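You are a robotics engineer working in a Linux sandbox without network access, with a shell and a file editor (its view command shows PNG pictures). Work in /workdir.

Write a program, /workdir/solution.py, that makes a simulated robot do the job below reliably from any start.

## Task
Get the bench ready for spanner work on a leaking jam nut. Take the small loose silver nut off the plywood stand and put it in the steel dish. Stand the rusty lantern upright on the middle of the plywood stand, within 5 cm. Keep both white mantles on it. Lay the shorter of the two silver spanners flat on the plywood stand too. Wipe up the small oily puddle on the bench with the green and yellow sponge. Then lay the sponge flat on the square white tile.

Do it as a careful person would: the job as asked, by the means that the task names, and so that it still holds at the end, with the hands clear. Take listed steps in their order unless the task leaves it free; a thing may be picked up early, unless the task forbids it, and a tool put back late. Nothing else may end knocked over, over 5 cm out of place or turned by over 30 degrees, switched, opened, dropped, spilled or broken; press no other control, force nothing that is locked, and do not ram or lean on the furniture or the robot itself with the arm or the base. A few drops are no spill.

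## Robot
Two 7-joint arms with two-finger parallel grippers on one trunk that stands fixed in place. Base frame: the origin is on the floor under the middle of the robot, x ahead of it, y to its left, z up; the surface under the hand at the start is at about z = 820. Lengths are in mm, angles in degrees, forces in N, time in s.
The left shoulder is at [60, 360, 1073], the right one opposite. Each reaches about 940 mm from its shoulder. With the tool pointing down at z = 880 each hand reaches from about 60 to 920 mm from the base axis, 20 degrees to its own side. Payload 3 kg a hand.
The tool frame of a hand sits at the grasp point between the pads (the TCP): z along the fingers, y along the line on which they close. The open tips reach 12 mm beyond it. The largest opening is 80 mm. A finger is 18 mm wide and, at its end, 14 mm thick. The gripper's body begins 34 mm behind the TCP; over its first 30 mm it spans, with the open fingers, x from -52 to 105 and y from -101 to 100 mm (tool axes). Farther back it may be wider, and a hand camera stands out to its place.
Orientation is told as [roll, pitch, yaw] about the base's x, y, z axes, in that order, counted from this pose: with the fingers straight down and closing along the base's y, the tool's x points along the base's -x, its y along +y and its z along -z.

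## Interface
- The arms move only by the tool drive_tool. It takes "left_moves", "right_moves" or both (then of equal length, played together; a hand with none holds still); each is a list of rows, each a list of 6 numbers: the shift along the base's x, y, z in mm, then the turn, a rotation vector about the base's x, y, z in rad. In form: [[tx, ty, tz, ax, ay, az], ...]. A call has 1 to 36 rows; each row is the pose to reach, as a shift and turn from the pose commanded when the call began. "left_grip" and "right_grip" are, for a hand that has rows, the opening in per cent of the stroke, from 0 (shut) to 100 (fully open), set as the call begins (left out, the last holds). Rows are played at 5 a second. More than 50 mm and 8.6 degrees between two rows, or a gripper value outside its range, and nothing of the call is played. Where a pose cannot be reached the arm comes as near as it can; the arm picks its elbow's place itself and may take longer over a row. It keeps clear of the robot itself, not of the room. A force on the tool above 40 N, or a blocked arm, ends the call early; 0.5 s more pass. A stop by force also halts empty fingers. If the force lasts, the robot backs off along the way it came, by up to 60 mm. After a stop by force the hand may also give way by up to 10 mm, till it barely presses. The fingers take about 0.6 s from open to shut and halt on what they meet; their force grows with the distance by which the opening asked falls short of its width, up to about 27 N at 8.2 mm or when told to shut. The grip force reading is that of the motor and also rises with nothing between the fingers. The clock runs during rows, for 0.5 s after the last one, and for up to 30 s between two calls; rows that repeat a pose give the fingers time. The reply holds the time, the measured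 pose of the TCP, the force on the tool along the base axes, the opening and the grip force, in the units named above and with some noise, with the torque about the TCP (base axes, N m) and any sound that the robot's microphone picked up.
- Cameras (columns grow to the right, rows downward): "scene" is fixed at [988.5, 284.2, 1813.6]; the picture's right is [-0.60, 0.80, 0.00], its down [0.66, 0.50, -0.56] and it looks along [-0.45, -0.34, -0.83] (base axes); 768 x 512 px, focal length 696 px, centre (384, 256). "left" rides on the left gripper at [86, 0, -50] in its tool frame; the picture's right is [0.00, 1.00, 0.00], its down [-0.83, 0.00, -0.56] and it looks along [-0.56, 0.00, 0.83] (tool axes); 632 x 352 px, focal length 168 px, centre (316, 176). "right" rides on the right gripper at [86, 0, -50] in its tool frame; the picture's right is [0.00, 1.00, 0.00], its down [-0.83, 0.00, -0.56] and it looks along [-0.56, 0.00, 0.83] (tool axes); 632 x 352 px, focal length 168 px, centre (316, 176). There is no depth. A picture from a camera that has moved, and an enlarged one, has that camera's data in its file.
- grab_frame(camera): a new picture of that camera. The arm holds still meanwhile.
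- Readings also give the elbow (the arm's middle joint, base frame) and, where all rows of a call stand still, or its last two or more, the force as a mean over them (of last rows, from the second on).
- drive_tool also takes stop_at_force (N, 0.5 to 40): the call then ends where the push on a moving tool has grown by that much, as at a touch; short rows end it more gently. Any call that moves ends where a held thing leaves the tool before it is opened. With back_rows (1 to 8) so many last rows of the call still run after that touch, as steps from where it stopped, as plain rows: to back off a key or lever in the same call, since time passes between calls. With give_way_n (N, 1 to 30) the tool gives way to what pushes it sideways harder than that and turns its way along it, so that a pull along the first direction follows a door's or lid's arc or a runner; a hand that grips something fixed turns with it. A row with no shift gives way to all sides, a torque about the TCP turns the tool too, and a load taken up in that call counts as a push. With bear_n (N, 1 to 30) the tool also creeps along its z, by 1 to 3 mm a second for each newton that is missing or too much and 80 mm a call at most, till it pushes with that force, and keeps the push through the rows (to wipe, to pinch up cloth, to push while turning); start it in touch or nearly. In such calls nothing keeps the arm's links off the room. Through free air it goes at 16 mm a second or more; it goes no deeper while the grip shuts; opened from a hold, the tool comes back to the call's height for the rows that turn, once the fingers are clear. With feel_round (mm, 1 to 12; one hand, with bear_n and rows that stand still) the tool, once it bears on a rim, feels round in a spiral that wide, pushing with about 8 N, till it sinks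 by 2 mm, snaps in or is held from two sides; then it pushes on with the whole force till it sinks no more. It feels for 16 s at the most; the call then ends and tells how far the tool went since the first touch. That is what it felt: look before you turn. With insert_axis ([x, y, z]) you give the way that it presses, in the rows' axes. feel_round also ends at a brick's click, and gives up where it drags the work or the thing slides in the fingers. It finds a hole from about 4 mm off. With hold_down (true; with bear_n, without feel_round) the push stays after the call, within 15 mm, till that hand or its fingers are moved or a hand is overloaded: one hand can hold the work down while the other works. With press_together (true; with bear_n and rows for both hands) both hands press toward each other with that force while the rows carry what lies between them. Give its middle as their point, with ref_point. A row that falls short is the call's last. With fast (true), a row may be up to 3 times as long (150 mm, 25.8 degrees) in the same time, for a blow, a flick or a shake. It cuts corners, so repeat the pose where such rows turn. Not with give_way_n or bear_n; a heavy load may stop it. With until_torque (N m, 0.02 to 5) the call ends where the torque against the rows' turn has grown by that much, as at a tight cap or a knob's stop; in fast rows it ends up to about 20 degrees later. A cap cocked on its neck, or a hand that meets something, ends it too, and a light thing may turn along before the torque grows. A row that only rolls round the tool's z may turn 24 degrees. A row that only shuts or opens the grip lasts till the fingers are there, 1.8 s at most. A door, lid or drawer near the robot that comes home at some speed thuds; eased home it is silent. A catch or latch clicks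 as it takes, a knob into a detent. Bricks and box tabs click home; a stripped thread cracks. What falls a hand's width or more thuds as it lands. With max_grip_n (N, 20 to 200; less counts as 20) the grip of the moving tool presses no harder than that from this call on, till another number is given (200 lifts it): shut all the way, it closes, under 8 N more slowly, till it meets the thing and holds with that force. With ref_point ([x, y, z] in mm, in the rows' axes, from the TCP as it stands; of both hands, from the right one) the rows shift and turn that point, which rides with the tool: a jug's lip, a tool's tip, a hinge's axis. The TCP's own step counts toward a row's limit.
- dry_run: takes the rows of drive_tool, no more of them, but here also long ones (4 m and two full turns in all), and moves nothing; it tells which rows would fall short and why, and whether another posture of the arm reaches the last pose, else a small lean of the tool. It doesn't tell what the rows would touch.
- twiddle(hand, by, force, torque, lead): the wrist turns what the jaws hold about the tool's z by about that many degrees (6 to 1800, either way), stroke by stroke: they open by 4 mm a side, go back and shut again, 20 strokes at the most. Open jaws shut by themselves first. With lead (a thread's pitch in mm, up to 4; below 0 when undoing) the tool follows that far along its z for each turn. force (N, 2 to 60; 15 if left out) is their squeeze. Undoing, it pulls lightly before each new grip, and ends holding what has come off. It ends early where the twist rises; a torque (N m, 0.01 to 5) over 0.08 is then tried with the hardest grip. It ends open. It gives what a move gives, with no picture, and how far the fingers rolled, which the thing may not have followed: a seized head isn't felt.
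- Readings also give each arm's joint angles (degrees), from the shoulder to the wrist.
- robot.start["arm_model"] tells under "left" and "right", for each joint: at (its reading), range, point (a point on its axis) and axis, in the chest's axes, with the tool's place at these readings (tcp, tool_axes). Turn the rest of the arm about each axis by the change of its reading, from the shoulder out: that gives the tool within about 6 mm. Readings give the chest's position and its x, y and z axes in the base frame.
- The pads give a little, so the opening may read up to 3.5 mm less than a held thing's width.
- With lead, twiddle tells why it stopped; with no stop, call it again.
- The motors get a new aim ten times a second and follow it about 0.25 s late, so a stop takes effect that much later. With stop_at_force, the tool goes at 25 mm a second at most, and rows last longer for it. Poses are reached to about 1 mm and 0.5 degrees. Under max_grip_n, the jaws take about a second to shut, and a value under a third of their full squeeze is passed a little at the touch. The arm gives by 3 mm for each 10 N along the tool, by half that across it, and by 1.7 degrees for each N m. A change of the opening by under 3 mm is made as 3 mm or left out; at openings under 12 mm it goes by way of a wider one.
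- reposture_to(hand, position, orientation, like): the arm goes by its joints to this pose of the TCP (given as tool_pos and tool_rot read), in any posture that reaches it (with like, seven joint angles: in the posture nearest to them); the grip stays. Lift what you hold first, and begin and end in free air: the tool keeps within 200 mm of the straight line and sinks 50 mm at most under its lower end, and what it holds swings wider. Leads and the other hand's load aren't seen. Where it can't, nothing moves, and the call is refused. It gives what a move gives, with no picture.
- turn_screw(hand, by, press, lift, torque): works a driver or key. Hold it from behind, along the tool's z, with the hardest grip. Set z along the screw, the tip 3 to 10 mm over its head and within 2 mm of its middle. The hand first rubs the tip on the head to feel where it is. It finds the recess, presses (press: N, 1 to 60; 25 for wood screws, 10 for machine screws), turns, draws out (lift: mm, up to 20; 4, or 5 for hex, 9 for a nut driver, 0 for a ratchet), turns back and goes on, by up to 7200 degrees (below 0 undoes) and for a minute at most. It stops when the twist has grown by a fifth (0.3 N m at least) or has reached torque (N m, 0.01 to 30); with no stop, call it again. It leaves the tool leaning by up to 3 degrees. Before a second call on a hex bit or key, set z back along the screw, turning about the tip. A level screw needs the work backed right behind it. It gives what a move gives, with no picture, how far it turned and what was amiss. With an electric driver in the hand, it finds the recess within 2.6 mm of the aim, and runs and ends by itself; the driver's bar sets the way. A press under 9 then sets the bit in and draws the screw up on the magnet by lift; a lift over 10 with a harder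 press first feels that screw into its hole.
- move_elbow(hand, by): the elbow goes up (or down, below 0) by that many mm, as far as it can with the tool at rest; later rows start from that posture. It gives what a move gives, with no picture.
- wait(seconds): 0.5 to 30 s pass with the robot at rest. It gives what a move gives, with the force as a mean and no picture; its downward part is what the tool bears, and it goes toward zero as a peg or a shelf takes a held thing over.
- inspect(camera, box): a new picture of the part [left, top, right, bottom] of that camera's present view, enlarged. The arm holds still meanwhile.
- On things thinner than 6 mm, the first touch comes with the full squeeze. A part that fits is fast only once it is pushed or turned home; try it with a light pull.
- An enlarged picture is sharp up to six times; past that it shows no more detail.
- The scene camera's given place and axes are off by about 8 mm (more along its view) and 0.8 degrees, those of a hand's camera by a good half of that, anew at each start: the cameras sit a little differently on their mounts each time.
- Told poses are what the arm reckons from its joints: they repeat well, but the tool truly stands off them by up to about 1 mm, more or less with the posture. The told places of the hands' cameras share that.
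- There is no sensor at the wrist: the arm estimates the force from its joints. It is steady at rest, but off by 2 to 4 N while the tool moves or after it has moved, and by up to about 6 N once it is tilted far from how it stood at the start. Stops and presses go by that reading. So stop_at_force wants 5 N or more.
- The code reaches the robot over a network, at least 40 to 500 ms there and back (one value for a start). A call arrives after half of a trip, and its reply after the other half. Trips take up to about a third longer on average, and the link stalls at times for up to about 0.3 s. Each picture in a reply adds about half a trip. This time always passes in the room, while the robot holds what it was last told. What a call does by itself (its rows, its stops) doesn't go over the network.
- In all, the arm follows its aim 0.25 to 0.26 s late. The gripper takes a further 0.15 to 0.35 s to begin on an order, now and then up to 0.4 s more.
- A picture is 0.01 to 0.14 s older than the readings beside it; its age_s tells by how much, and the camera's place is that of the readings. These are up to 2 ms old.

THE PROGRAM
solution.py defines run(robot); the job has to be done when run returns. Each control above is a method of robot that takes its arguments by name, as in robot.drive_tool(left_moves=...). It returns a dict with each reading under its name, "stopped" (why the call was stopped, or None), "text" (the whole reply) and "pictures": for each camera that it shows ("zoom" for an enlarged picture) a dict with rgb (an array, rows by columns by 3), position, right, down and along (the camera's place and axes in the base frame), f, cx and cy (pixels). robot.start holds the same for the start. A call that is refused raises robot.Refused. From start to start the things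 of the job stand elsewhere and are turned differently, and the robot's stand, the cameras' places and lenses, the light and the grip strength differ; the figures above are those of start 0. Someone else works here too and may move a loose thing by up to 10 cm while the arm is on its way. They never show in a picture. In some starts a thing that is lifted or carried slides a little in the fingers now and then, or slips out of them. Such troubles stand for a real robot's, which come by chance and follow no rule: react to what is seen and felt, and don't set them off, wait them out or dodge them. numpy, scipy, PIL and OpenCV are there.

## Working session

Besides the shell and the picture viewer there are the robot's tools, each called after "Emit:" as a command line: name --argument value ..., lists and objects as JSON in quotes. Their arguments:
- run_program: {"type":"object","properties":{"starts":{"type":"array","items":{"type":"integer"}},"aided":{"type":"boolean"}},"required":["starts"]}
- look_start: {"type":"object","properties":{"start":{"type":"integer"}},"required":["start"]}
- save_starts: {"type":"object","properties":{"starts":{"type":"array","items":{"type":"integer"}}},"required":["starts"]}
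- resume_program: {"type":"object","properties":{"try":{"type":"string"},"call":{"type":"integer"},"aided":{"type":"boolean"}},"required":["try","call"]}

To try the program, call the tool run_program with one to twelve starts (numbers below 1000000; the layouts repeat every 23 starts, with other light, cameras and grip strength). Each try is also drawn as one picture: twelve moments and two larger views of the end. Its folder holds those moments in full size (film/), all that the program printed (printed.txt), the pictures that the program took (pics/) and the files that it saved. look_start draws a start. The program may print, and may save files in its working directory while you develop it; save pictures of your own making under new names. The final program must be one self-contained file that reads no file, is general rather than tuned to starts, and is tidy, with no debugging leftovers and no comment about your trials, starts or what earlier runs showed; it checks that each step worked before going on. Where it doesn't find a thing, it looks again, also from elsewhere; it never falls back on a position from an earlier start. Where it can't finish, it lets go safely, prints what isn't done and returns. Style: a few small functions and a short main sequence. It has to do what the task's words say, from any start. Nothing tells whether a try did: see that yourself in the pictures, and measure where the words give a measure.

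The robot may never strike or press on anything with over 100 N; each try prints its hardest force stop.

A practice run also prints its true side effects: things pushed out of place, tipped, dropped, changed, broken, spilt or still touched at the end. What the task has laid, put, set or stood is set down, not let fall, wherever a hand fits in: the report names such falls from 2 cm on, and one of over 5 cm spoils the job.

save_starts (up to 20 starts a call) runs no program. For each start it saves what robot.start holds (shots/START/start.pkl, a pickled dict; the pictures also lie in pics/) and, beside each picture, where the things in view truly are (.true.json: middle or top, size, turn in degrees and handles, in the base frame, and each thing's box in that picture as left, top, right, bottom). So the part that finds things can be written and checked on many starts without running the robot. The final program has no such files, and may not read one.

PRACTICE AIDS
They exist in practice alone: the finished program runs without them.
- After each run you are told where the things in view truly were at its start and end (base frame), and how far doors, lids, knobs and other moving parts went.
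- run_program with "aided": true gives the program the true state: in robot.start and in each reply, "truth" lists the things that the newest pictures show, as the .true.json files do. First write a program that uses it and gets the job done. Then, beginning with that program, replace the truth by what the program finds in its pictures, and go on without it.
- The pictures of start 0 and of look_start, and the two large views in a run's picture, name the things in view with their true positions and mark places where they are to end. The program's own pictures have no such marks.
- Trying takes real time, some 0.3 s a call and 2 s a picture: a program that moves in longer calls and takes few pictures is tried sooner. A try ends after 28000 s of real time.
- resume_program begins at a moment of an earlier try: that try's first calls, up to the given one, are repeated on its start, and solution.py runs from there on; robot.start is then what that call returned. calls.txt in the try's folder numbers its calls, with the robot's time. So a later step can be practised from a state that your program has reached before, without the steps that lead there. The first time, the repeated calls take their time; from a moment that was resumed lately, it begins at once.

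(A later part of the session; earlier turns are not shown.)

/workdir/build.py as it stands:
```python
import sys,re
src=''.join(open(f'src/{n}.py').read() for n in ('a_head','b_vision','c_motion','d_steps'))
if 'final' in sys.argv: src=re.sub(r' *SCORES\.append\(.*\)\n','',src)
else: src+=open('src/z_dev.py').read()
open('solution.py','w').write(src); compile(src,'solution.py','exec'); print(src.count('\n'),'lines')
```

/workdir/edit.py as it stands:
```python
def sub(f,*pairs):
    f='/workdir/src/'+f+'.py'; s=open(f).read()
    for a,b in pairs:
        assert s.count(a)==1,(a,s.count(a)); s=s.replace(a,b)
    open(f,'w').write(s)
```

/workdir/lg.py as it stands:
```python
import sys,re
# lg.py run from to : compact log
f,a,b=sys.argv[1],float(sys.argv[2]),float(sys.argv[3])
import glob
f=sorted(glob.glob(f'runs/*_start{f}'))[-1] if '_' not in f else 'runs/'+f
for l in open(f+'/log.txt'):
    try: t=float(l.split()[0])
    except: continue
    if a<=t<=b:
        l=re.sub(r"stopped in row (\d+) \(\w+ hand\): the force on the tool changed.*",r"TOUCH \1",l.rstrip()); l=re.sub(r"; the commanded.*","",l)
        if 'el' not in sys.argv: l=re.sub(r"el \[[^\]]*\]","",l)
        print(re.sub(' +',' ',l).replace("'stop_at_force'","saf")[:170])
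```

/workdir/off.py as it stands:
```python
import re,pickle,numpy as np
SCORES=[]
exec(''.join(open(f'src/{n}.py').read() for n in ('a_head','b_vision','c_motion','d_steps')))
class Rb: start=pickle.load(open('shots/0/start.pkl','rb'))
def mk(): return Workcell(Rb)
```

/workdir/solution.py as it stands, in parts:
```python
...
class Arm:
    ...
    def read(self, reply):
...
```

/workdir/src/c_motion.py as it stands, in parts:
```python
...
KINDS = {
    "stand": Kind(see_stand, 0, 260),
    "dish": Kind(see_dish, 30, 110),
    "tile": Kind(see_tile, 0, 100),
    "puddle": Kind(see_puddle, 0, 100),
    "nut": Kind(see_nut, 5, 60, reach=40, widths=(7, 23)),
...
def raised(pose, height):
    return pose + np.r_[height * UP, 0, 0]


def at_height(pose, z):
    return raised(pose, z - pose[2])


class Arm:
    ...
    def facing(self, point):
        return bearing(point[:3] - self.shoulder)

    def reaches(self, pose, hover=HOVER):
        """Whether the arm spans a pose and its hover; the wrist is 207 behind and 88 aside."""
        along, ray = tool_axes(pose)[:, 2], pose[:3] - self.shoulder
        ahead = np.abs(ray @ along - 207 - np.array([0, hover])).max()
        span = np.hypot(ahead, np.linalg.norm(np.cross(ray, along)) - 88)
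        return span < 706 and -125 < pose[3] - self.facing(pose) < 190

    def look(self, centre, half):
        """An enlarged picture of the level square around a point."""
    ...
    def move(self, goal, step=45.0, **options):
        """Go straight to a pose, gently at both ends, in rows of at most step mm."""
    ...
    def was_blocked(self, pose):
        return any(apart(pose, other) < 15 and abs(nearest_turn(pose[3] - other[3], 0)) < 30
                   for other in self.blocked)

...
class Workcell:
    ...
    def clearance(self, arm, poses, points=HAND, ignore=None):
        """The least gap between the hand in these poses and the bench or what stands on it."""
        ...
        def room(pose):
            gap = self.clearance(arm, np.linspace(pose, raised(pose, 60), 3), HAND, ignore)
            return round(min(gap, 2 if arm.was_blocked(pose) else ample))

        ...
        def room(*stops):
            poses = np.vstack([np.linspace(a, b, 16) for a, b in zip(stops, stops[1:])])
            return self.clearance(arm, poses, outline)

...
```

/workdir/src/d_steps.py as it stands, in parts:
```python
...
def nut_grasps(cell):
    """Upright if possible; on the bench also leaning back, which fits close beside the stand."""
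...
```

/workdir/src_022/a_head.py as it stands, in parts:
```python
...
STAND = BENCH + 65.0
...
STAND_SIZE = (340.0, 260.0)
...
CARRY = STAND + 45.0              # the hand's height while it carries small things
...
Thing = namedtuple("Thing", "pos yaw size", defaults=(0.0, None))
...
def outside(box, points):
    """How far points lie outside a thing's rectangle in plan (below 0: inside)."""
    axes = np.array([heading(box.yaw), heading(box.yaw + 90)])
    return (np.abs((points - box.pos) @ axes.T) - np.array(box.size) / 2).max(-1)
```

Emit:
run_program --starts '[301,500,503,506,509,512]' --aided true

```text
start 301: the program ran to its end; ended at 233 s after 132 calls; force stops 0; side effects: hood nut was dropped, not set down; sponge was laid on the spill, not wiped over it; hood nut was let fall 9 cm into its place; picture: runs/030_start301/film.png
truly, at the start (base frame, mm): hood nut middle [747.0, 121.0, 890.0], turned -119.0 degrees; steel parts dish middle [443.0, -231.0, 841.0], turned 72.0 degrees; pressure lantern middle [440.0, 300.0, 987.0], turned -90.0 degrees; plywood work stand top [700.0, 81.0, 885.0], turned -84.0 degrees; five-sixteenths spanner middle [479.0, -15.0, 822.0], turned 88.0 degrees; sponge middle [324.0, -36.0, 836.0]; glue drip tile middle [801.0, -250.0, 823.0], turned 163.0 degrees; right mantle holder middle [451.0, 279.0, 1047.0], turned to 0.0 degrees (shut 0.0, open 8.0); left mantle holder middle [451.0, 322.0, 1047.0], turned to 0.0 degrees (shut 0.0, open 8.0); lantern mantle middle [451.0, 281.0, 1023.0], turned -90.0 degrees; lantern mantle middle [451.0, 324.0, 1024.0], turned -90.0 degrees; looped generator tube middle [430.0, 296.0, 1004.0], turned -90.0 degrees; lantern bail middle [470.0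, 258.0, 938.0], turned to -0.0 degrees (shut 0.0, open 160.0); fuel valve wheel middle [454.0, 224.0, 924.0], turned to 0.0 degrees (shut 0.0, open 180.0); long gas lighter middle [636.0, -333.0, 829.0], turned -90.0 degrees; lighter trigger middle [624.0, -309.0, 829.0], slid to -0.0 (shut 0.0, open 9.0)
truly, at the end (base frame, mm): hood nut middle [578.0, -133.0, 828.0], turned -27.0 degrees; steel parts dish middle [443.0, -231.0, 841.0], turned 72.0 degrees; pressure lantern middle [440.0, 300.0, 987.0], turned -90.0 degrees; plywood work stand top [700.0, 81.0, 885.0], turned -84.0 degrees; five-sixteenths spanner middle [479.0, -15.0, 822.0], turned 88.0 degrees; sponge middle [324.0, -36.0, 836.0]; glue drip tile middle [801.0, -250.0, 823.0], turned 163.0 degrees; left mantle holder middle [451.0, 322.0, 1047.0], turned to 0.0 degrees (shut 0.0, open 8.0); right mantle holder middle [451.0, 279.0, 1047.0], turned to 0.0 degrees (shut 0.0, open 8.0); lantern mantle middle [451.0, 324.0, 1024.0], turned -90.0 degrees; lantern mantle middle [451.0, 281.0, 1023.0], turned -90.0 degrees; looped generator tube middle [430.0, 296.0, 1004.0], turned -90.0 degrees; filler cap middle [363.0, 297.0, 903.0], turned -90.0 degrees; lantern bail middle [470.0, 258.0, 938.0], turned to -0.0 degrees (shut 0.0, open 160.0); fuel valve wheel middle [454.0, 224.0, 924.0], turned to 0.0 degrees (shut 0.0, open 180.0)
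truly, parts that move: right mantle holder turns from 0 (shut) to 8 (open) degrees: 0 at the start, 0 to 0 on the way, 0 at the end; left mantle holder turns from 0 (shut) to 8 (open) degrees: 0 at the start, 0 to 0 on the way, 0 at the end; lantern bail turns from 0 (shut) to 160 (open) degrees: -0 at the start, -0 to -0 on the way, -0 at the end; fuel valve wheel turns from 0 (shut) to 180 (open) degrees: 0 at the start, 0 to 0 on the way, 0 at the end; lighter trigger slides from 0 (shut) to 9 (open) mm: -0 at the start, -0 to -0 on the way, -0 at the end; cable tie tail turns from 0 (shut) to -80 (open) degrees: -0 at the start, -0 to -0 on the way, -0 at the end; glue gun trigger turns from 0 (shut) to 16 (open) degrees: -0 at the start, -0 to -0 on the way, -0 at the end; stove case handle turns from 0 (shut) to 90 (open) degrees: -0 at the start, -0 to -0 on the way, -0 at the end
Setback: dropped on purpose
Setback: dropped on purpose
Setback: dropped on purpose
Setback: no pose in reach leaves the hand room
Setback: no pose in reach leaves the hand room
Setback: no pose in reach leaves the hand room
Setback: no pose in reach leaves the hand room
Setback: no pose in reach leaves the hand room
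Not done: put the nut in the dish

start 500: the program ran to its end; ended at 144 s after 176 calls; force stops 0; side effects: hood nut was dropped, not set down; sponge was laid on the spill, not wiped over it; hood nut was let fall 9 cm into its place; picture: runs/030_start500/film.png
truly, at the start (base frame, mm): hood nut middle [814.0, 42.0, 890.0], turned 27.0 degrees; steel parts dish middle [454.0, -491.0, 841.0], turned 7.0 degrees; pressure lantern middle [440.0, 200.0, 987.0], turned -90.0 degrees; plywood work stand top [700.0, -19.0, 885.0], turned -84.0 degrees; five-sixteenths spanner middle [372.0, -167.0, 822.0], turned 3.0 degrees; sponge middle [323.0, -43.0, 836.0]; glue drip tile middle [718.0, -389.0, 823.0], turned 98.0 degrees; right mantle holder middle [451.0, 179.0, 1047.0], turned to 0.0 degrees (shut 0.0, open 8.0); lantern mantle middle [451.0, 181.0, 1023.0], turned -90.0 degrees; lantern mantle middle [451.0, 224.0, 1024.0], turned -90.0 degrees; looped generator tube middle [430.0, 196.0, 1004.0], turned -90.0 degrees; lantern bail middle [470.0, 158.0, 938.0], turned to -0.0 degrees (shut 0.0, open 160.0); fuel valve wheel middle [454.0, 124.0, 924.0], turned to 0.0 degrees (shut 0.0, open 180.0); pump plunger middle [580.0, -400.0, 830.0], slid to 0.0 (shut 0.0, open 90.0); lighter trigger middle [624.0, -409.0, 829.0], slid to -0.0 (shut 0.0, open 9.0); filler cap middle [363.0, 197.0, 903.0], turned -90.0 degrees
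truly, at the end (base frame, mm): hood nut middle [615.0, -198.0, 825.0], turned -180.0 degrees; steel parts dish middle [454.0, -491.0, 841.0], turned 7.0 degrees; pressure lantern middle [440.0, 200.0, 987.0], turned -90.0 degrees; plywood work stand top [700.0, -19.0, 885.0], turned -84.0 degrees; five-sixteenths spanner middle [372.0, -167.0, 822.0], turned 3.0 degrees; sponge middle [323.0, -43.0, 836.0]; glue drip tile middle [718.0, -389.0, 823.0], turned 98.0 degrees; lantern mantle middle [451.0, 224.0, 1024.0], turned -90.0 degrees; right mantle holder middle [451.0, 179.0, 1047.0], turned to 0.0 degrees (shut 0.0, open 8.0); looped generator tube middle [430.0, 196.0, 1004.0], turned -90.0 degrees; lantern mantle middle [451.0, 181.0, 1023.0], turned -90.0 degrees
truly, parts that move: right mantle holder turns from 0 (shut) to 8 (open) degrees: 0 at the start, 0 to 0 on the way, 0 at the end; lantern bail turns from 0 (shut) to 160 (open) degrees: -0 at the start, -0 to -0 on the way, -0 at the end; fuel valve wheel turns from 0 (shut) to 180 (open) degrees: 0 at the start, 0 to 0 on the way, 0 at the end; pump plunger slides from 0 (shut) to 90 (open) mm: 0 at the start, 0 to 0 on the way, 0 at the end; lighter trigger slides from 0 (shut) to 9 (open) mm: -0 at the start, -0 to -0 on the way, -0 at the end; cable tie tail turns from 0 (shut) to -80 (open) degrees: -0 at the start, -0 to -0 on the way, -0 at the end; glue gun trigger turns from 0 (shut) to 16 (open) degrees: -0 at the start, -0 to -0 on the way, -0 at the end; stove case handle turns from 0 (shut) to 90 (open) degrees: -0 at the start, -0 to -0 on the way, -0 at the end
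Setback: dropped on purpose
Setback: no pose in reach leaves the hand room
Setback: no pose in reach leaves the hand room
Setback: no pose in reach leaves the hand room
Setback: no pose in reach leaves the hand room
Setback: no pose in reach leaves the hand room
Setback: no pose in reach leaves the hand room
Setback: no pose in reach leaves the hand room
Not done: put the nut in the dish

start 503: the program ran to its end; ended at 97 s after 62 calls; force stops 0; side effects: hood nut was dropped, not set down; sponge was laid on the spill, not wiped over it; hood nut was let fall 9 cm into its place; picture: runs/030_start503/film.png
truly, at the start (base frame, mm): hood nut middle [765.0, 133.0, 890.0], turned 91.0 degrees; steel parts dish middle [447.0, -267.0, 841.0], turned 168.0 degrees; pressure lantern middle [490.0, 250.0, 987.0], turned -90.0 degrees; plywood work stand top [750.0, 31.0, 885.0], turned -84.0 degrees; five-sixteenths spanner middle [467.0, -129.0, 822.0], turned 4.0 degrees; sponge middle [422.0, -40.0, 836.0]; glue drip tile middle [850.0, -238.0, 823.0], turned 104.0 degrees; left mantle holder middle [501.0, 272.0, 1047.0], turned to 0.0 degrees (shut 0.0, open 8.0); lantern mantle middle [501.0, 231.0, 1023.0], turned -90.0 degrees; lantern mantle middle [501.0, 274.0, 1024.0], turned -90.0 degrees; looped generator tube middle [480.0, 246.0, 1004.0], turned -90.0 degrees; generator jam nut middle [492.0, 244.0, 958.0], turned to 0.0 degrees (shut 0.0, open 1440.0); lantern bail middle [520.0, 208.0, 938.0], turned to -0.0 degrees (shut 0.0, open 160.0); fuel valve wheel middle [504.0, 174.0, 924.0], turned to 0.0 degrees (shut 0.0, open 180.0); filler cap middle [413.0, 247.0, 903.0], turned -90.0 degrees; hard foam pad middle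 [780.0, 272.0, 840.0], turned -90.0 degrees
truly, at the end (base frame, mm): hood nut middle [623.0, -65.0, 825.0], turned 151.0 degrees; steel parts dish middle [447.0, -267.0, 841.0], turned 168.0 degrees; pressure lantern middle [490.0, 250.0, 987.0], turned -90.0 degrees; plywood work stand top [750.0, 31.0, 885.0], turned -84.0 degrees; five-sixteenths spanner middle [467.0, -129.0, 822.0], turned 4.0 degrees; sponge middle [422.0, -40.0, 836.0]; glue drip tile middle [850.0, -238.0, 823.0], turned 104.0 degrees; left mantle holder middle [501.0, 272.0, 1047.0], turned to 0.0 degrees (shut 0.0, open 8.0); lantern mantle middle [501.0, 274.0, 1024.0], turned -90.0 degrees; looped generator tube middle [480.0, 246.0, 1004.0], turned -90.0 degrees; lantern mantle middle [501.0, 231.0, 1023.0], turned -90.0 degrees; filler cap middle [413.0, 247.0, 903.0], turned -90.0 degrees
truly, parts that move: left mantle holder turns from 0 (shut) to 8 (open) degrees: 0 at the start, 0 to 0 on the way, 0 at the end; generator jam nut turns from 0 (shut) to 1440 (open) degrees: 0 at the start, 0 to 0 on the way, 0 at the end; lantern bail turns from 0 (shut) to 160 (open) degrees: -0 at the start, -0 to -0 on the way, -0 at the end; fuel valve wheel turns from 0 (shut) to 180 (open) degrees: 0 at the start, 0 to 0 on the way, 0 at the end; right mantle holder turns from 0 (shut) to 8 (open) degrees: 0 at the start, 0 to 0 on the way, 0 at the end; cable tie tail turns from 0 (shut) to -80 (open) degrees: -0 at the start, -0 to -0 on the way, -0 at the end; glue gun trigger turns from 0 (shut) to 16 (open) degrees: -0 at the start, -0 to -0 on the way, -0 at the end; pump plunger slides from 0 (shut) to 90 (open) mm: 0 at the start, 0 to 0 on the way, 0 at the end
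Setback: dropped on purpose
Setback: no pose in reach leaves the hand room
Setback: no pose in reach leaves the hand room
Setback: no pose in reach leaves the hand room
Setback: no pose in reach leaves the hand room
Setback: no pose in reach leaves the hand room
Setback: no pose in reach leaves the hand room
Setback: no pose in reach leaves the hand room
Not done: put the nut in the dish

start 506: the program ran to its end; ended at 176 s after 97 calls; force stops 0; side effects: sponge was laid on the spill, not wiped over it; picture: runs/030_start506/film.png
truly, at the start (base frame, mm): hood nut middle [811.0, 37.0, 890.0], turned 96.0 degrees; steel parts dish middle [389.0, -226.0, 841.0], turned -173.0 degrees; pressure lantern middle [440.0, 300.0, 987.0], turned -90.0 degrees; plywood work stand top [700.0, 81.0, 885.0], turned -84.0 degrees; five-sixteenths spanner middle [359.0, -45.0, 822.0], turned -36.0 degrees; sponge middle [303.0, 89.0, 836.0]; glue drip tile middle [761.0, -286.0, 823.0], turned -174.0 degrees; lantern mantle middle [451.0, 281.0, 1023.0], turned -90.0 degrees; lantern mantle middle [451.0, 324.0, 1024.0], turned -90.0 degrees; looped generator tube middle [430.0, 296.0, 1004.0], turned -90.0 degrees; lantern bail middle [470.0, 258.0, 938.0], turned to -0.0 degrees (shut 0.0, open 160.0); generator jam nut middle [442.0, 294.0, 958.0], turned to 0.0 degrees (shut 0.0, open 1440.0); fuel valve wheel middle [454.0, 224.0, 924.0], turned to 0.0 degrees (shut 0.0, open 180.0); cable tie tail middle [895.0, 115.0, 989.0], turned to -0.0 degrees (shut 0.0, open -80.0); stove knob middle [800.0, 279.0, 878.0], turned -69.0 degrees; hard foam pad middle [730.0, 322.0, 840.0], turned -90.0 degrees
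truly, at the end (base frame, mm): hood nut middle [390.0, -226.0, 839.0], turned -168.0 degrees; steel parts dish middle [389.0, -226.0, 841.0], turned -173.0 degrees; pressure lantern middle [440.0, 300.0, 987.0], turned -90.0 degrees; plywood work stand top [700.0, 81.0, 885.0], turned -84.0 degrees; five-sixteenths spanner middle [359.0, -45.0, 822.0], turned -36.0 degrees; sponge middle [303.0, 89.0, 836.0]; glue drip tile middle [761.0, -286.0, 823.0], turned -174.0 degrees; lantern mantle middle [451.0, 324.0, 1024.0], turned -90.0 degrees; lantern mantle middle [451.0, 281.0, 1023.0], turned -90.0 degrees; looped generator tube middle [430.0, 296.0, 1004.0], turned -90.0 degrees; filler cap middle [363.0, 297.0, 903.0], turned -90.0 degrees; lantern bail middle [470.0, 258.0, 938.0], turned to -0.0 degrees (shut 0.0, open 160.0); fuel valve wheel middle [454.0, 224.0, 924.0], turned to 0.0 degrees (shut 0.0, open 180.0)
truly, parts that move: lantern bail turns from 0 (shut) to 160 (open) degrees: -0 at the start, -0 to -0 on the way, -0 at the end; generator jam nut turns from 0 (shut) to 1440 (open) degrees: 0 at the start, 0 to 0 on the way, 0 at the end; fuel valve wheel turns from 0 (shut) to 180 (open) degrees: 0 at the start, 0 to 0 on the way, 0 at the end; cable tie tail turns from 0 (shut) to -80 (open) degrees: -0 at the start, -0 to -0 on the way, -0 at the end; right mantle holder turns from 0 (shut) to 8 (open) degrees: 0 at the start, 0 to 0 on the way, 0 at the end; stove case handle turns from 0 (shut) to 90 (open) degrees: -0 at the start, -0 to -0 on the way, -0 at the end; glue gun trigger turns from 0 (shut) to 16 (open) degrees: -0 at the start, -0 to -0 on the way, -0 at the end; pump plunger slides from 0 (shut) to 90 (open) mm: 0 at the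 start, 0 to 0 on the way, 0 at the end
Setback: the fingers missed the nut
Setback: dropped on purpose
Setback: dropped on purpose
Setback: dropped on purpose
The job is done.

start 509: the program ran to its end; ended at 335 s after 338 calls; force stops 0; side effects: hood nut was dropped, not set down; sponge was laid on the spill, not wiped over it; hood nut was let fall 9 cm into its place; picture: runs/030_start509/film.png
truly, at the start (base frame, mm): hood nut middle [710.0, 41.0, 890.0], turned 155.0 degrees; steel parts dish middle [471.0, -313.0, 841.0], turned -162.0 degrees; pressure lantern middle [490.0, 250.0, 987.0], turned -90.0 degrees; plywood work stand top [750.0, 31.0, 885.0], turned -84.0 degrees; five-sixteenths spanner middle [464.0, -144.0, 822.0], turned -55.0 degrees; sponge middle [363.0, -28.0, 836.0]; glue drip tile middle [785.0, -284.0, 823.0], turned 86.0 degrees; right mantle holder middle [501.0, 229.0, 1047.0], turned to 0.0 degrees (shut 0.0, open 8.0); left mantle holder middle [501.0, 272.0, 1047.0], turned to 0.0 degrees (shut 0.0, open 8.0); lantern mantle middle [501.0, 231.0, 1023.0], turned -90.0 degrees; lantern mantle middle [501.0, 274.0, 1024.0], turned -90.0 degrees; looped generator tube middle [480.0, 246.0, 1004.0], turned -90.0 degrees; generator jam nut middle [492.0, 243.0, 958.0], turned to 0.0 degrees (shut 0.0, open 1440.0); lantern bail middle [520.0, 208.0, 938.0], turned to -0.0 degrees (shut 0.0, open 160.0); fuel valve wheel middle [504.0, 174.0, 924.0], turned to 0.0 degrees (shut 0.0, open 180.0); filler cap middle [413.0, 247.0, 903.0], turned -90.0 degrees
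truly, at the end (base frame, mm): hood nut middle [664.0, -57.0, 825.0], turned 40.0 degrees; steel parts dish middle [471.0, -313.0, 841.0], turned -162.0 degrees; pressure lantern middle [490.0, 250.0, 987.0], turned -90.0 degrees; plywood work stand top [750.0, 31.0, 885.0], turned -84.0 degrees; five-sixteenths spanner middle [464.0, -144.0, 822.0], turned -55.0 degrees; sponge middle [363.0, -28.0, 836.0]; glue drip tile middle [785.0, -284.0, 823.0], turned 86.0 degrees; left mantle holder middle [501.0, 272.0, 1047.0], turned to 0.0 degrees (shut 0.0, open 8.0); lantern mantle middle [501.0, 274.0, 1024.0], turned -90.0 degrees; right mantle holder middle [501.0, 229.0, 1047.0], turned to 0.0 degrees (shut 0.0, open 8.0); looped generator tube middle [480.0, 246.0, 1004.0], turned -90.0 degrees; lantern mantle middle [501.0, 231.0, 1023.0], turned -90.0 degrees; filler cap middle [413.0, 247.0, 903.0], turned -90.0 degrees
truly, parts that move: right mantle holder turns from 0 (shut) to 8 (open) degrees: 0 at the start, 0 to 0 on the way, 0 at the end; left mantle holder turns from 0 (shut) to 8 (open) degrees: 0 at the start, 0 to 0 on the way, 0 at the end; generator jam nut turns from 0 (shut) to 1440 (open) degrees: 0 at the start, 0 to 0 on the way, 0 at the end; lantern bail turns from 0 (shut) to 160 (open) degrees: -0 at the start, -0 to -0 on the way, -0 at the end; fuel valve wheel turns from 0 (shut) to 180 (open) degrees: 0 at the start, 0 to 0 on the way, 0 at the end; cable tie tail turns from 0 (shut) to -80 (open) degrees: -0 at the start, -0 to -0 on the way, -0 at the end; glue gun trigger turns from 0 (shut) to 16 (open) degrees: -0 at the start, -0 to -0 on the way, -0 at the end; stove case handle turns from 0 (shut) to 90 (open) degrees: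 -0 at the start, -0 to -0 on the way, -0 at the end
Setback: dropped on purpose
Setback: the nut is nowhere to be seen
Setback: the nut is nowhere to be seen
Setback: the nut is nowhere to be seen
Setback: the nut is nowhere to be seen
Setback: the nut is nowhere to be seen
Setback: the nut is nowhere to be seen
Setback: the nut is nowhere to be seen
Not done: put the nut in the dish

start 512: the program ran to its end; ended at 155 s after 91 calls; force stops 0; side effects: sponge was laid on the spill, not wiped over it; picture: runs/030_start512/film.png
truly, at the start (base frame, mm): hood nut middle [817.0, 13.0, 890.0], turned 12.0 degrees; steel parts dish middle [458.0, -303.0, 841.0], turned 39.0 degrees; pressure lantern middle [490.0, 250.0, 987.0], turned -90.0 degrees; plywood work stand top [750.0, 31.0, 885.0], turned -84.0 degrees; five-sixteenths spanner middle [394.0, -112.0, 822.0], turned -160.0 degrees; sponge middle [369.0, 14.0, 836.0]; glue drip tile middle [831.0, -271.0, 823.0], turned -76.0 degrees; right mantle holder middle [501.0, 229.0, 1047.0], turned to 0.0 degrees (shut 0.0, open 8.0); left mantle holder middle [501.0, 272.0, 1047.0], turned to 0.0 degrees (shut 0.0, open 8.0); lantern mantle middle [501.0, 231.0, 1023.0], turned -90.0 degrees; lantern mantle middle [501.0, 274.0, 1024.0], turned -90.0 degrees; looped generator tube middle [480.0, 246.0, 1004.0], turned -90.0 degrees; generator jam nut middle [492.0, 244.0, 958.0], turned to 0.0 degrees (shut 0.0, open 1440.0); lantern bail middle [520.0, 208.0, 938.0], turned to -0.0 degrees (shut 0.0, open 160.0); fuel valve wheel middle [504.0, 174.0, 924.0], turned to 0.0 degrees (shut 0.0, open 180.0); filler cap middle [413.0, 247.0, 903.0], turned -90.0 degrees
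truly, at the end (base frame, mm): hood nut middle [461.0, -303.0, 839.0], turned 178.0 degrees; steel parts dish middle [458.0, -303.0, 841.0], turned 39.0 degrees; pressure lantern middle [490.0, 250.0, 987.0], turned -90.0 degrees; plywood work stand top [750.0, 31.0, 885.0], turned -84.0 degrees; five-sixteenths spanner middle [394.0, -112.0, 822.0], turned -160.0 degrees; sponge middle [369.0, 14.0, 836.0]; glue drip tile middle [831.0, -271.0, 823.0], turned -76.0 degrees; left mantle holder middle [501.0, 272.0, 1047.0], turned to 0.0 degrees (shut 0.0, open 8.0); lantern mantle middle [501.0, 274.0, 1024.0], turned -90.0 degrees; right mantle holder middle [501.0, 229.0, 1047.0], turned to 0.0 degrees (shut 0.0, open 8.0); looped generator tube middle [480.0, 246.0, 1004.0], turned -90.0 degrees; lantern mantle middle [501.0, 231.0, 1023.0], turned -90.0 degrees; filler cap middle [413.0, 247.0, 903.0], turned -90.0 degrees
truly, parts that move: right mantle holder turns from 0 (shut) to 8 (open) degrees: 0 at the start, 0 to 0 on the way, 0 at the end; left mantle holder turns from 0 (shut) to 8 (open) degrees: 0 at the start, 0 to 0 on the way, 0 at the end; generator jam nut turns from 0 (shut) to 1440 (open) degrees: 0 at the start, 0 to 0 on the way, 0 at the end; lantern bail turns from 0 (shut) to 160 (open) degrees: -0 at the start, -0 to -0 on the way, -0 at the end; fuel valve wheel turns from 0 (shut) to 180 (open) degrees: 0 at the start, 0 to 0 on the way, 0 at the end; cable tie tail turns from 0 (shut) to -80 (open) degrees: -0 at the start, -0 to -0 on the way, -0 at the end; glue gun trigger turns from 0 (shut) to 16 (open) degrees: -0 at the start, -0 to -0 on the way, -0 at the end; stove case handle turns from 0 (shut) to 90 (open) degrees: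 -0 at the start, -0 to -0 on the way, -0 at the end
Setback: dropped on purpose
Setback: dropped on purpose
Setback: dropped on purpose
The job is done.
```

```bash
cd /workdir && cat > t22.py <<'E'
import glob,re,numpy as np
n=0; full=0
for f in sorted(glob.glob('runs/*/log.txt')):
    src=open(f.replace('log.txt','solution.py')).read() if glob.glob(f.replace('log.txt','solution.py')) else ''
    if 'dropped on purpose' in src: continue
    full+=1; t0=None; ev=[]
    for l in open(f):
        m=re.match(r'\s*([\d.]+) ([rl]) n(\d+) (\{.*?\})? *\[([^\]]*)\] op ([\d.]+)',l)
        if not m: continue
        t=float(m[1]); p=np.array(m[5].split(),float)[:3]; op=float(m[6])
        if m[4] and 'grip' in m[4] and m[3]=='1': t0,p0,op0=t,p,op
        k=re.search(r'row (\d+).*left the tool',l)
        if k and t0:
            what='nut' if 12<op0<22 else 'spanner' if 6<op0<12 else 'lantern' if op0<6 else 'sponge'
            ev.append('%s row %s/%s d%.0f z%.0f'%(what,k[1],m[3],np.linalg.norm((p-p0)[:2]),p[2]))
    if ev: print(f[5:-8],'|',' | '.join(ev))
print(full,'runs')
E
python t22.py
```

```text
008_start112 | nut row 7/7 d1 z957 | sponge row 1/1 d0 z843
008_start117 | nut row 5/7 d0 z944 | spanner row 6/9 d99 z946
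009_start205 | lantern row 28/33 d304 z1216
017_start205 | nut row 7/7 d0 z959
018_start209 | nut row 21/21 d465 z988
018_start210 | nut row 9/20 d167 z970
018_start211 | sponge row 1/1 d0 z842
018_start218 | sponge row 1/1 d0 z843
018_start219 | nut row 6/22 d61 z963 | nut row 6/7 d1 z957 | spanner row 5/7 d89 z961 | spanner row 15/23 d207 z905
021_start14 | nut row 19/20 d266 z930
021_start9 | nut row 18/18 d249 z931 | nut row 11/11 d0 z930 | nut row 6/11 d1 z888
023_start300 | nut row 5/22 d31 z931 | nut row 4/4 d0 z930 | lantern row 9/13 d1 z1191
023_start302 | sponge row 4/13 d168 z840 | sponge row 5/12 d210 z838 | sponge row 5/13 d215 z839 | sponge row 6/13 d173 z840
023_start306 | nut row 10/10 d447 z888
023_start308 | spanner row 8/17 d94 z930
023_start310 | sponge row 1/1 d0 z842 | sponge row 1/1 d0 z842 | sponge row 1/1 d0 z843 | sponge row 1/1 d0 z843
029_start301 | nut row 21/24 d307 z930
029_start310 | sponge row 1/1 d0 z843 | sponge row 9/15 d134 z840 | sponge row 2/8 d133 z840
56 runs
```

```bash
cd /workdir && python - <<'E'
from edit import sub
sub('c_motion',('''# of a close look. How it is held: the opening to reach for it, the one to hold it, and the
# openings that the fingers read when they really hold it.
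Kind = namedtuple("Kind", "see height half reach hold widths", defaults=(None, 0, None))''',
'''# of a close look. How it is held: the opening to reach for it, the one to hold it, the openings
# that the fingers read when they really hold it, and the height to which it is lifted.
Kind = namedtuple("Kind", "see height half reach hold widths lift", defaults=(None, 0, None, CARRY))'''),
('reach=40, widths=(7, 23))','reach=40, widths=(7, 23), lift=STAND + 28)'),
('arm.move(at_height(arm.pose, CARRY), step=15)\n        if not','arm.move(at_height(arm.pose, KINDS[name].lift), step=15)\n        if not'),
('-125 < pose[3] - self.facing(pose) < 190','-125 < pose[3] - self.facing(pose) < 190'))
sub('d_steps',('at_height(beside, CARRY)','at_height(beside, KINDS["nut"].lift)'),('np.arange(-105, 190, 15)','np.arange(-120, 220, 15)'))
E
python - <<'E'
from off import *
c=mk(); arm=c.right
for nut,(sx,sy),d,l in (((578,-133),(700,81),(443,-231),(440,300)),((623,-65),(750,31),(447,-267),(490,250))):
  c.known={'stand':Thing(np.array([sx,sy,885.]),96,STAND_SIZE),'dish':Thing(np.array([*d,820.])),'lantern':Thing(np.array([*l,820.]))}
  P=[p for p in nut_grasps(c)(arm,Thing(np.array([*nut,820.]))) if arm.reaches(p)]
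  r=sorted(((round(c.clearance(arm,np.linspace(q,raised(q,60),3))),round(q[3]),q[4]) for q in P),reverse=True)[:5]; print(r, outside(c.known['stand'],np.array([*nut,820.])))
E
python lg.py 030_start503 0 200 | grep -E "see_nut \[|see_stand|DROPPED" | head; python lg.py 030_start301 0 300 | grep -E "see_nut \[|see_stand|DROPPED|choose [0-9][0-9]" | head -30
```

```text
[(11, 201, np.float64(-24.0)), (3, 186, np.float64(-24.0)), (2, 81, np.float64(20.0)), (-1, 186, np.float64(-36.0)), (-1, -99, np.float64(-24.0))] 30.07521309015675
[(7, 186, np.float64(-36.0)), (-4, 186, np.float64(-24.0)), (-6, 216, np.float64(-36.0)), (-6, 201, np.float64(-36.0)), (-6, 171, np.float64(-36.0))] 6.339013185465433
 10.3 see_stand None [0.87] 0.4s
 13.2 see_stand [751.0 29.0 885.0] yaw 96.0 [340.0 260.0] [0.98] 0.3s
 13.2 see_nut [767.9 131.0 885.0] yaw 0.0 [] [0.52] 0.2s
 17.6 see_nut [766.2 132.9 885.0] yaw 0.0 [] [0.55] 0.1s
 35.1 DROPPED at [603.8 -73.9 930.0 19.6 5.9]
 44.6 see_nut [630.5 -65.6 820.0] yaw 0.0 [] [0.53] 0.1s
 52.2 see_nut [629.8 -65.6 820.0] yaw 0.0 [] [0.52] 0.1s
 59.8 see_nut [630.4 -65.4 820.0] yaw 0.0 [] [0.53] 0.1s
 67.3 see_nut [630.2 -65.6 820.0] yaw 0.0 [] [0.52] 0.1s
 74.8 see_nut [630.4 -66.3 820.0] yaw 0.0 [] [0.52] 0.1s
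 11.6 see_stand [698.2 75.5 885.0] yaw 96.0 [340.0 260.0] [0.95] 0.4s
 11.6 see_nut [747.8 117.6 885.0] yaw 0.0 [] [0.5] 0.1s
 11.6 choose 21 [745.8 116.2 897.6 34.8 20.0] room 10
 18.6 see_nut [747.3 120.5 885.0] yaw 0.0 [] [0.51] 0.1s
 18.6 choose 21 [745.3 119.1 897.6 35.0 20.0] room 10
 39.2 DROPPED at [564.4 -95.9 929.7 20.3 2.9]
 58.5 see_nut [566.7 -98.8 820.0] yaw 0.0 [] [] 0.2s
 58.5 choose 121 [561.4 -99.4 833.3 186.0 -36.0] room 10
 70.2 see_nut [565.8 -96.9 820.0] yaw 0.0 [] [] 0.1s
 70.2 choose 121 [560.5 -97.5 833.3 186.0 -36.0] room 10
 100.3 DROPPED at [530.5 -132.8 887.4 18.3 0.1]
 111.1 see_nut [534.2 -166.9 820.0] yaw 0.0 [] [0.3] 0.1s
 111.1 choose 121 [535.4 -166.8 832.9 186.0 10.0] room 10
 126.2 see_nut [526.3 -161.9 820.0] yaw 0.0 [] [0.35] 0.1s
 126.2 choose 121 [527.5 -161.8 832.9 186.0 10.0] room 10
 156.5 DROPPED at [545.1 -147.6 888.3 18.1 0.0]
 167.1 see_nut [581.4 -134.7 820.0] yaw 0.0 [] [0.23] 0.2s
 180.0 see_nut [579.8 -136.0 820.0] yaw 0.0 [] [0.27] 0.1s
 193.0 see_nut [579.8 -136.4 820.0] yaw 0.0 [] [0.24] 0.2s
 206.0 see_nut [582.0 -136.0 820.0] yaw 0.0 [] [0.26] 0.1s
 219.3 see_nut [580.1 -135.4 820.0] yaw 0.0 [] [0.24] 0.2s
```

```bash
cd /workdir && python - <<'E'
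from edit import sub
sub('c_motion',('''        """The first pose in reach that leaves the hand ample room, else the one with the most."""
''','''        """The first pose in reach that leaves the hand ample room, else the one with the most.

        A pose that seems a little too tight is still worth feeling for.
        """
'''),
('min(gap, 2 if arm.was_blocked(pose) else ample)','min(gap, -4 if arm.was_blocked(pose) else ample)'),
('room(best) < 2:','room(best) < -4:'))
E
python build.py
```

```text
987 lines
```

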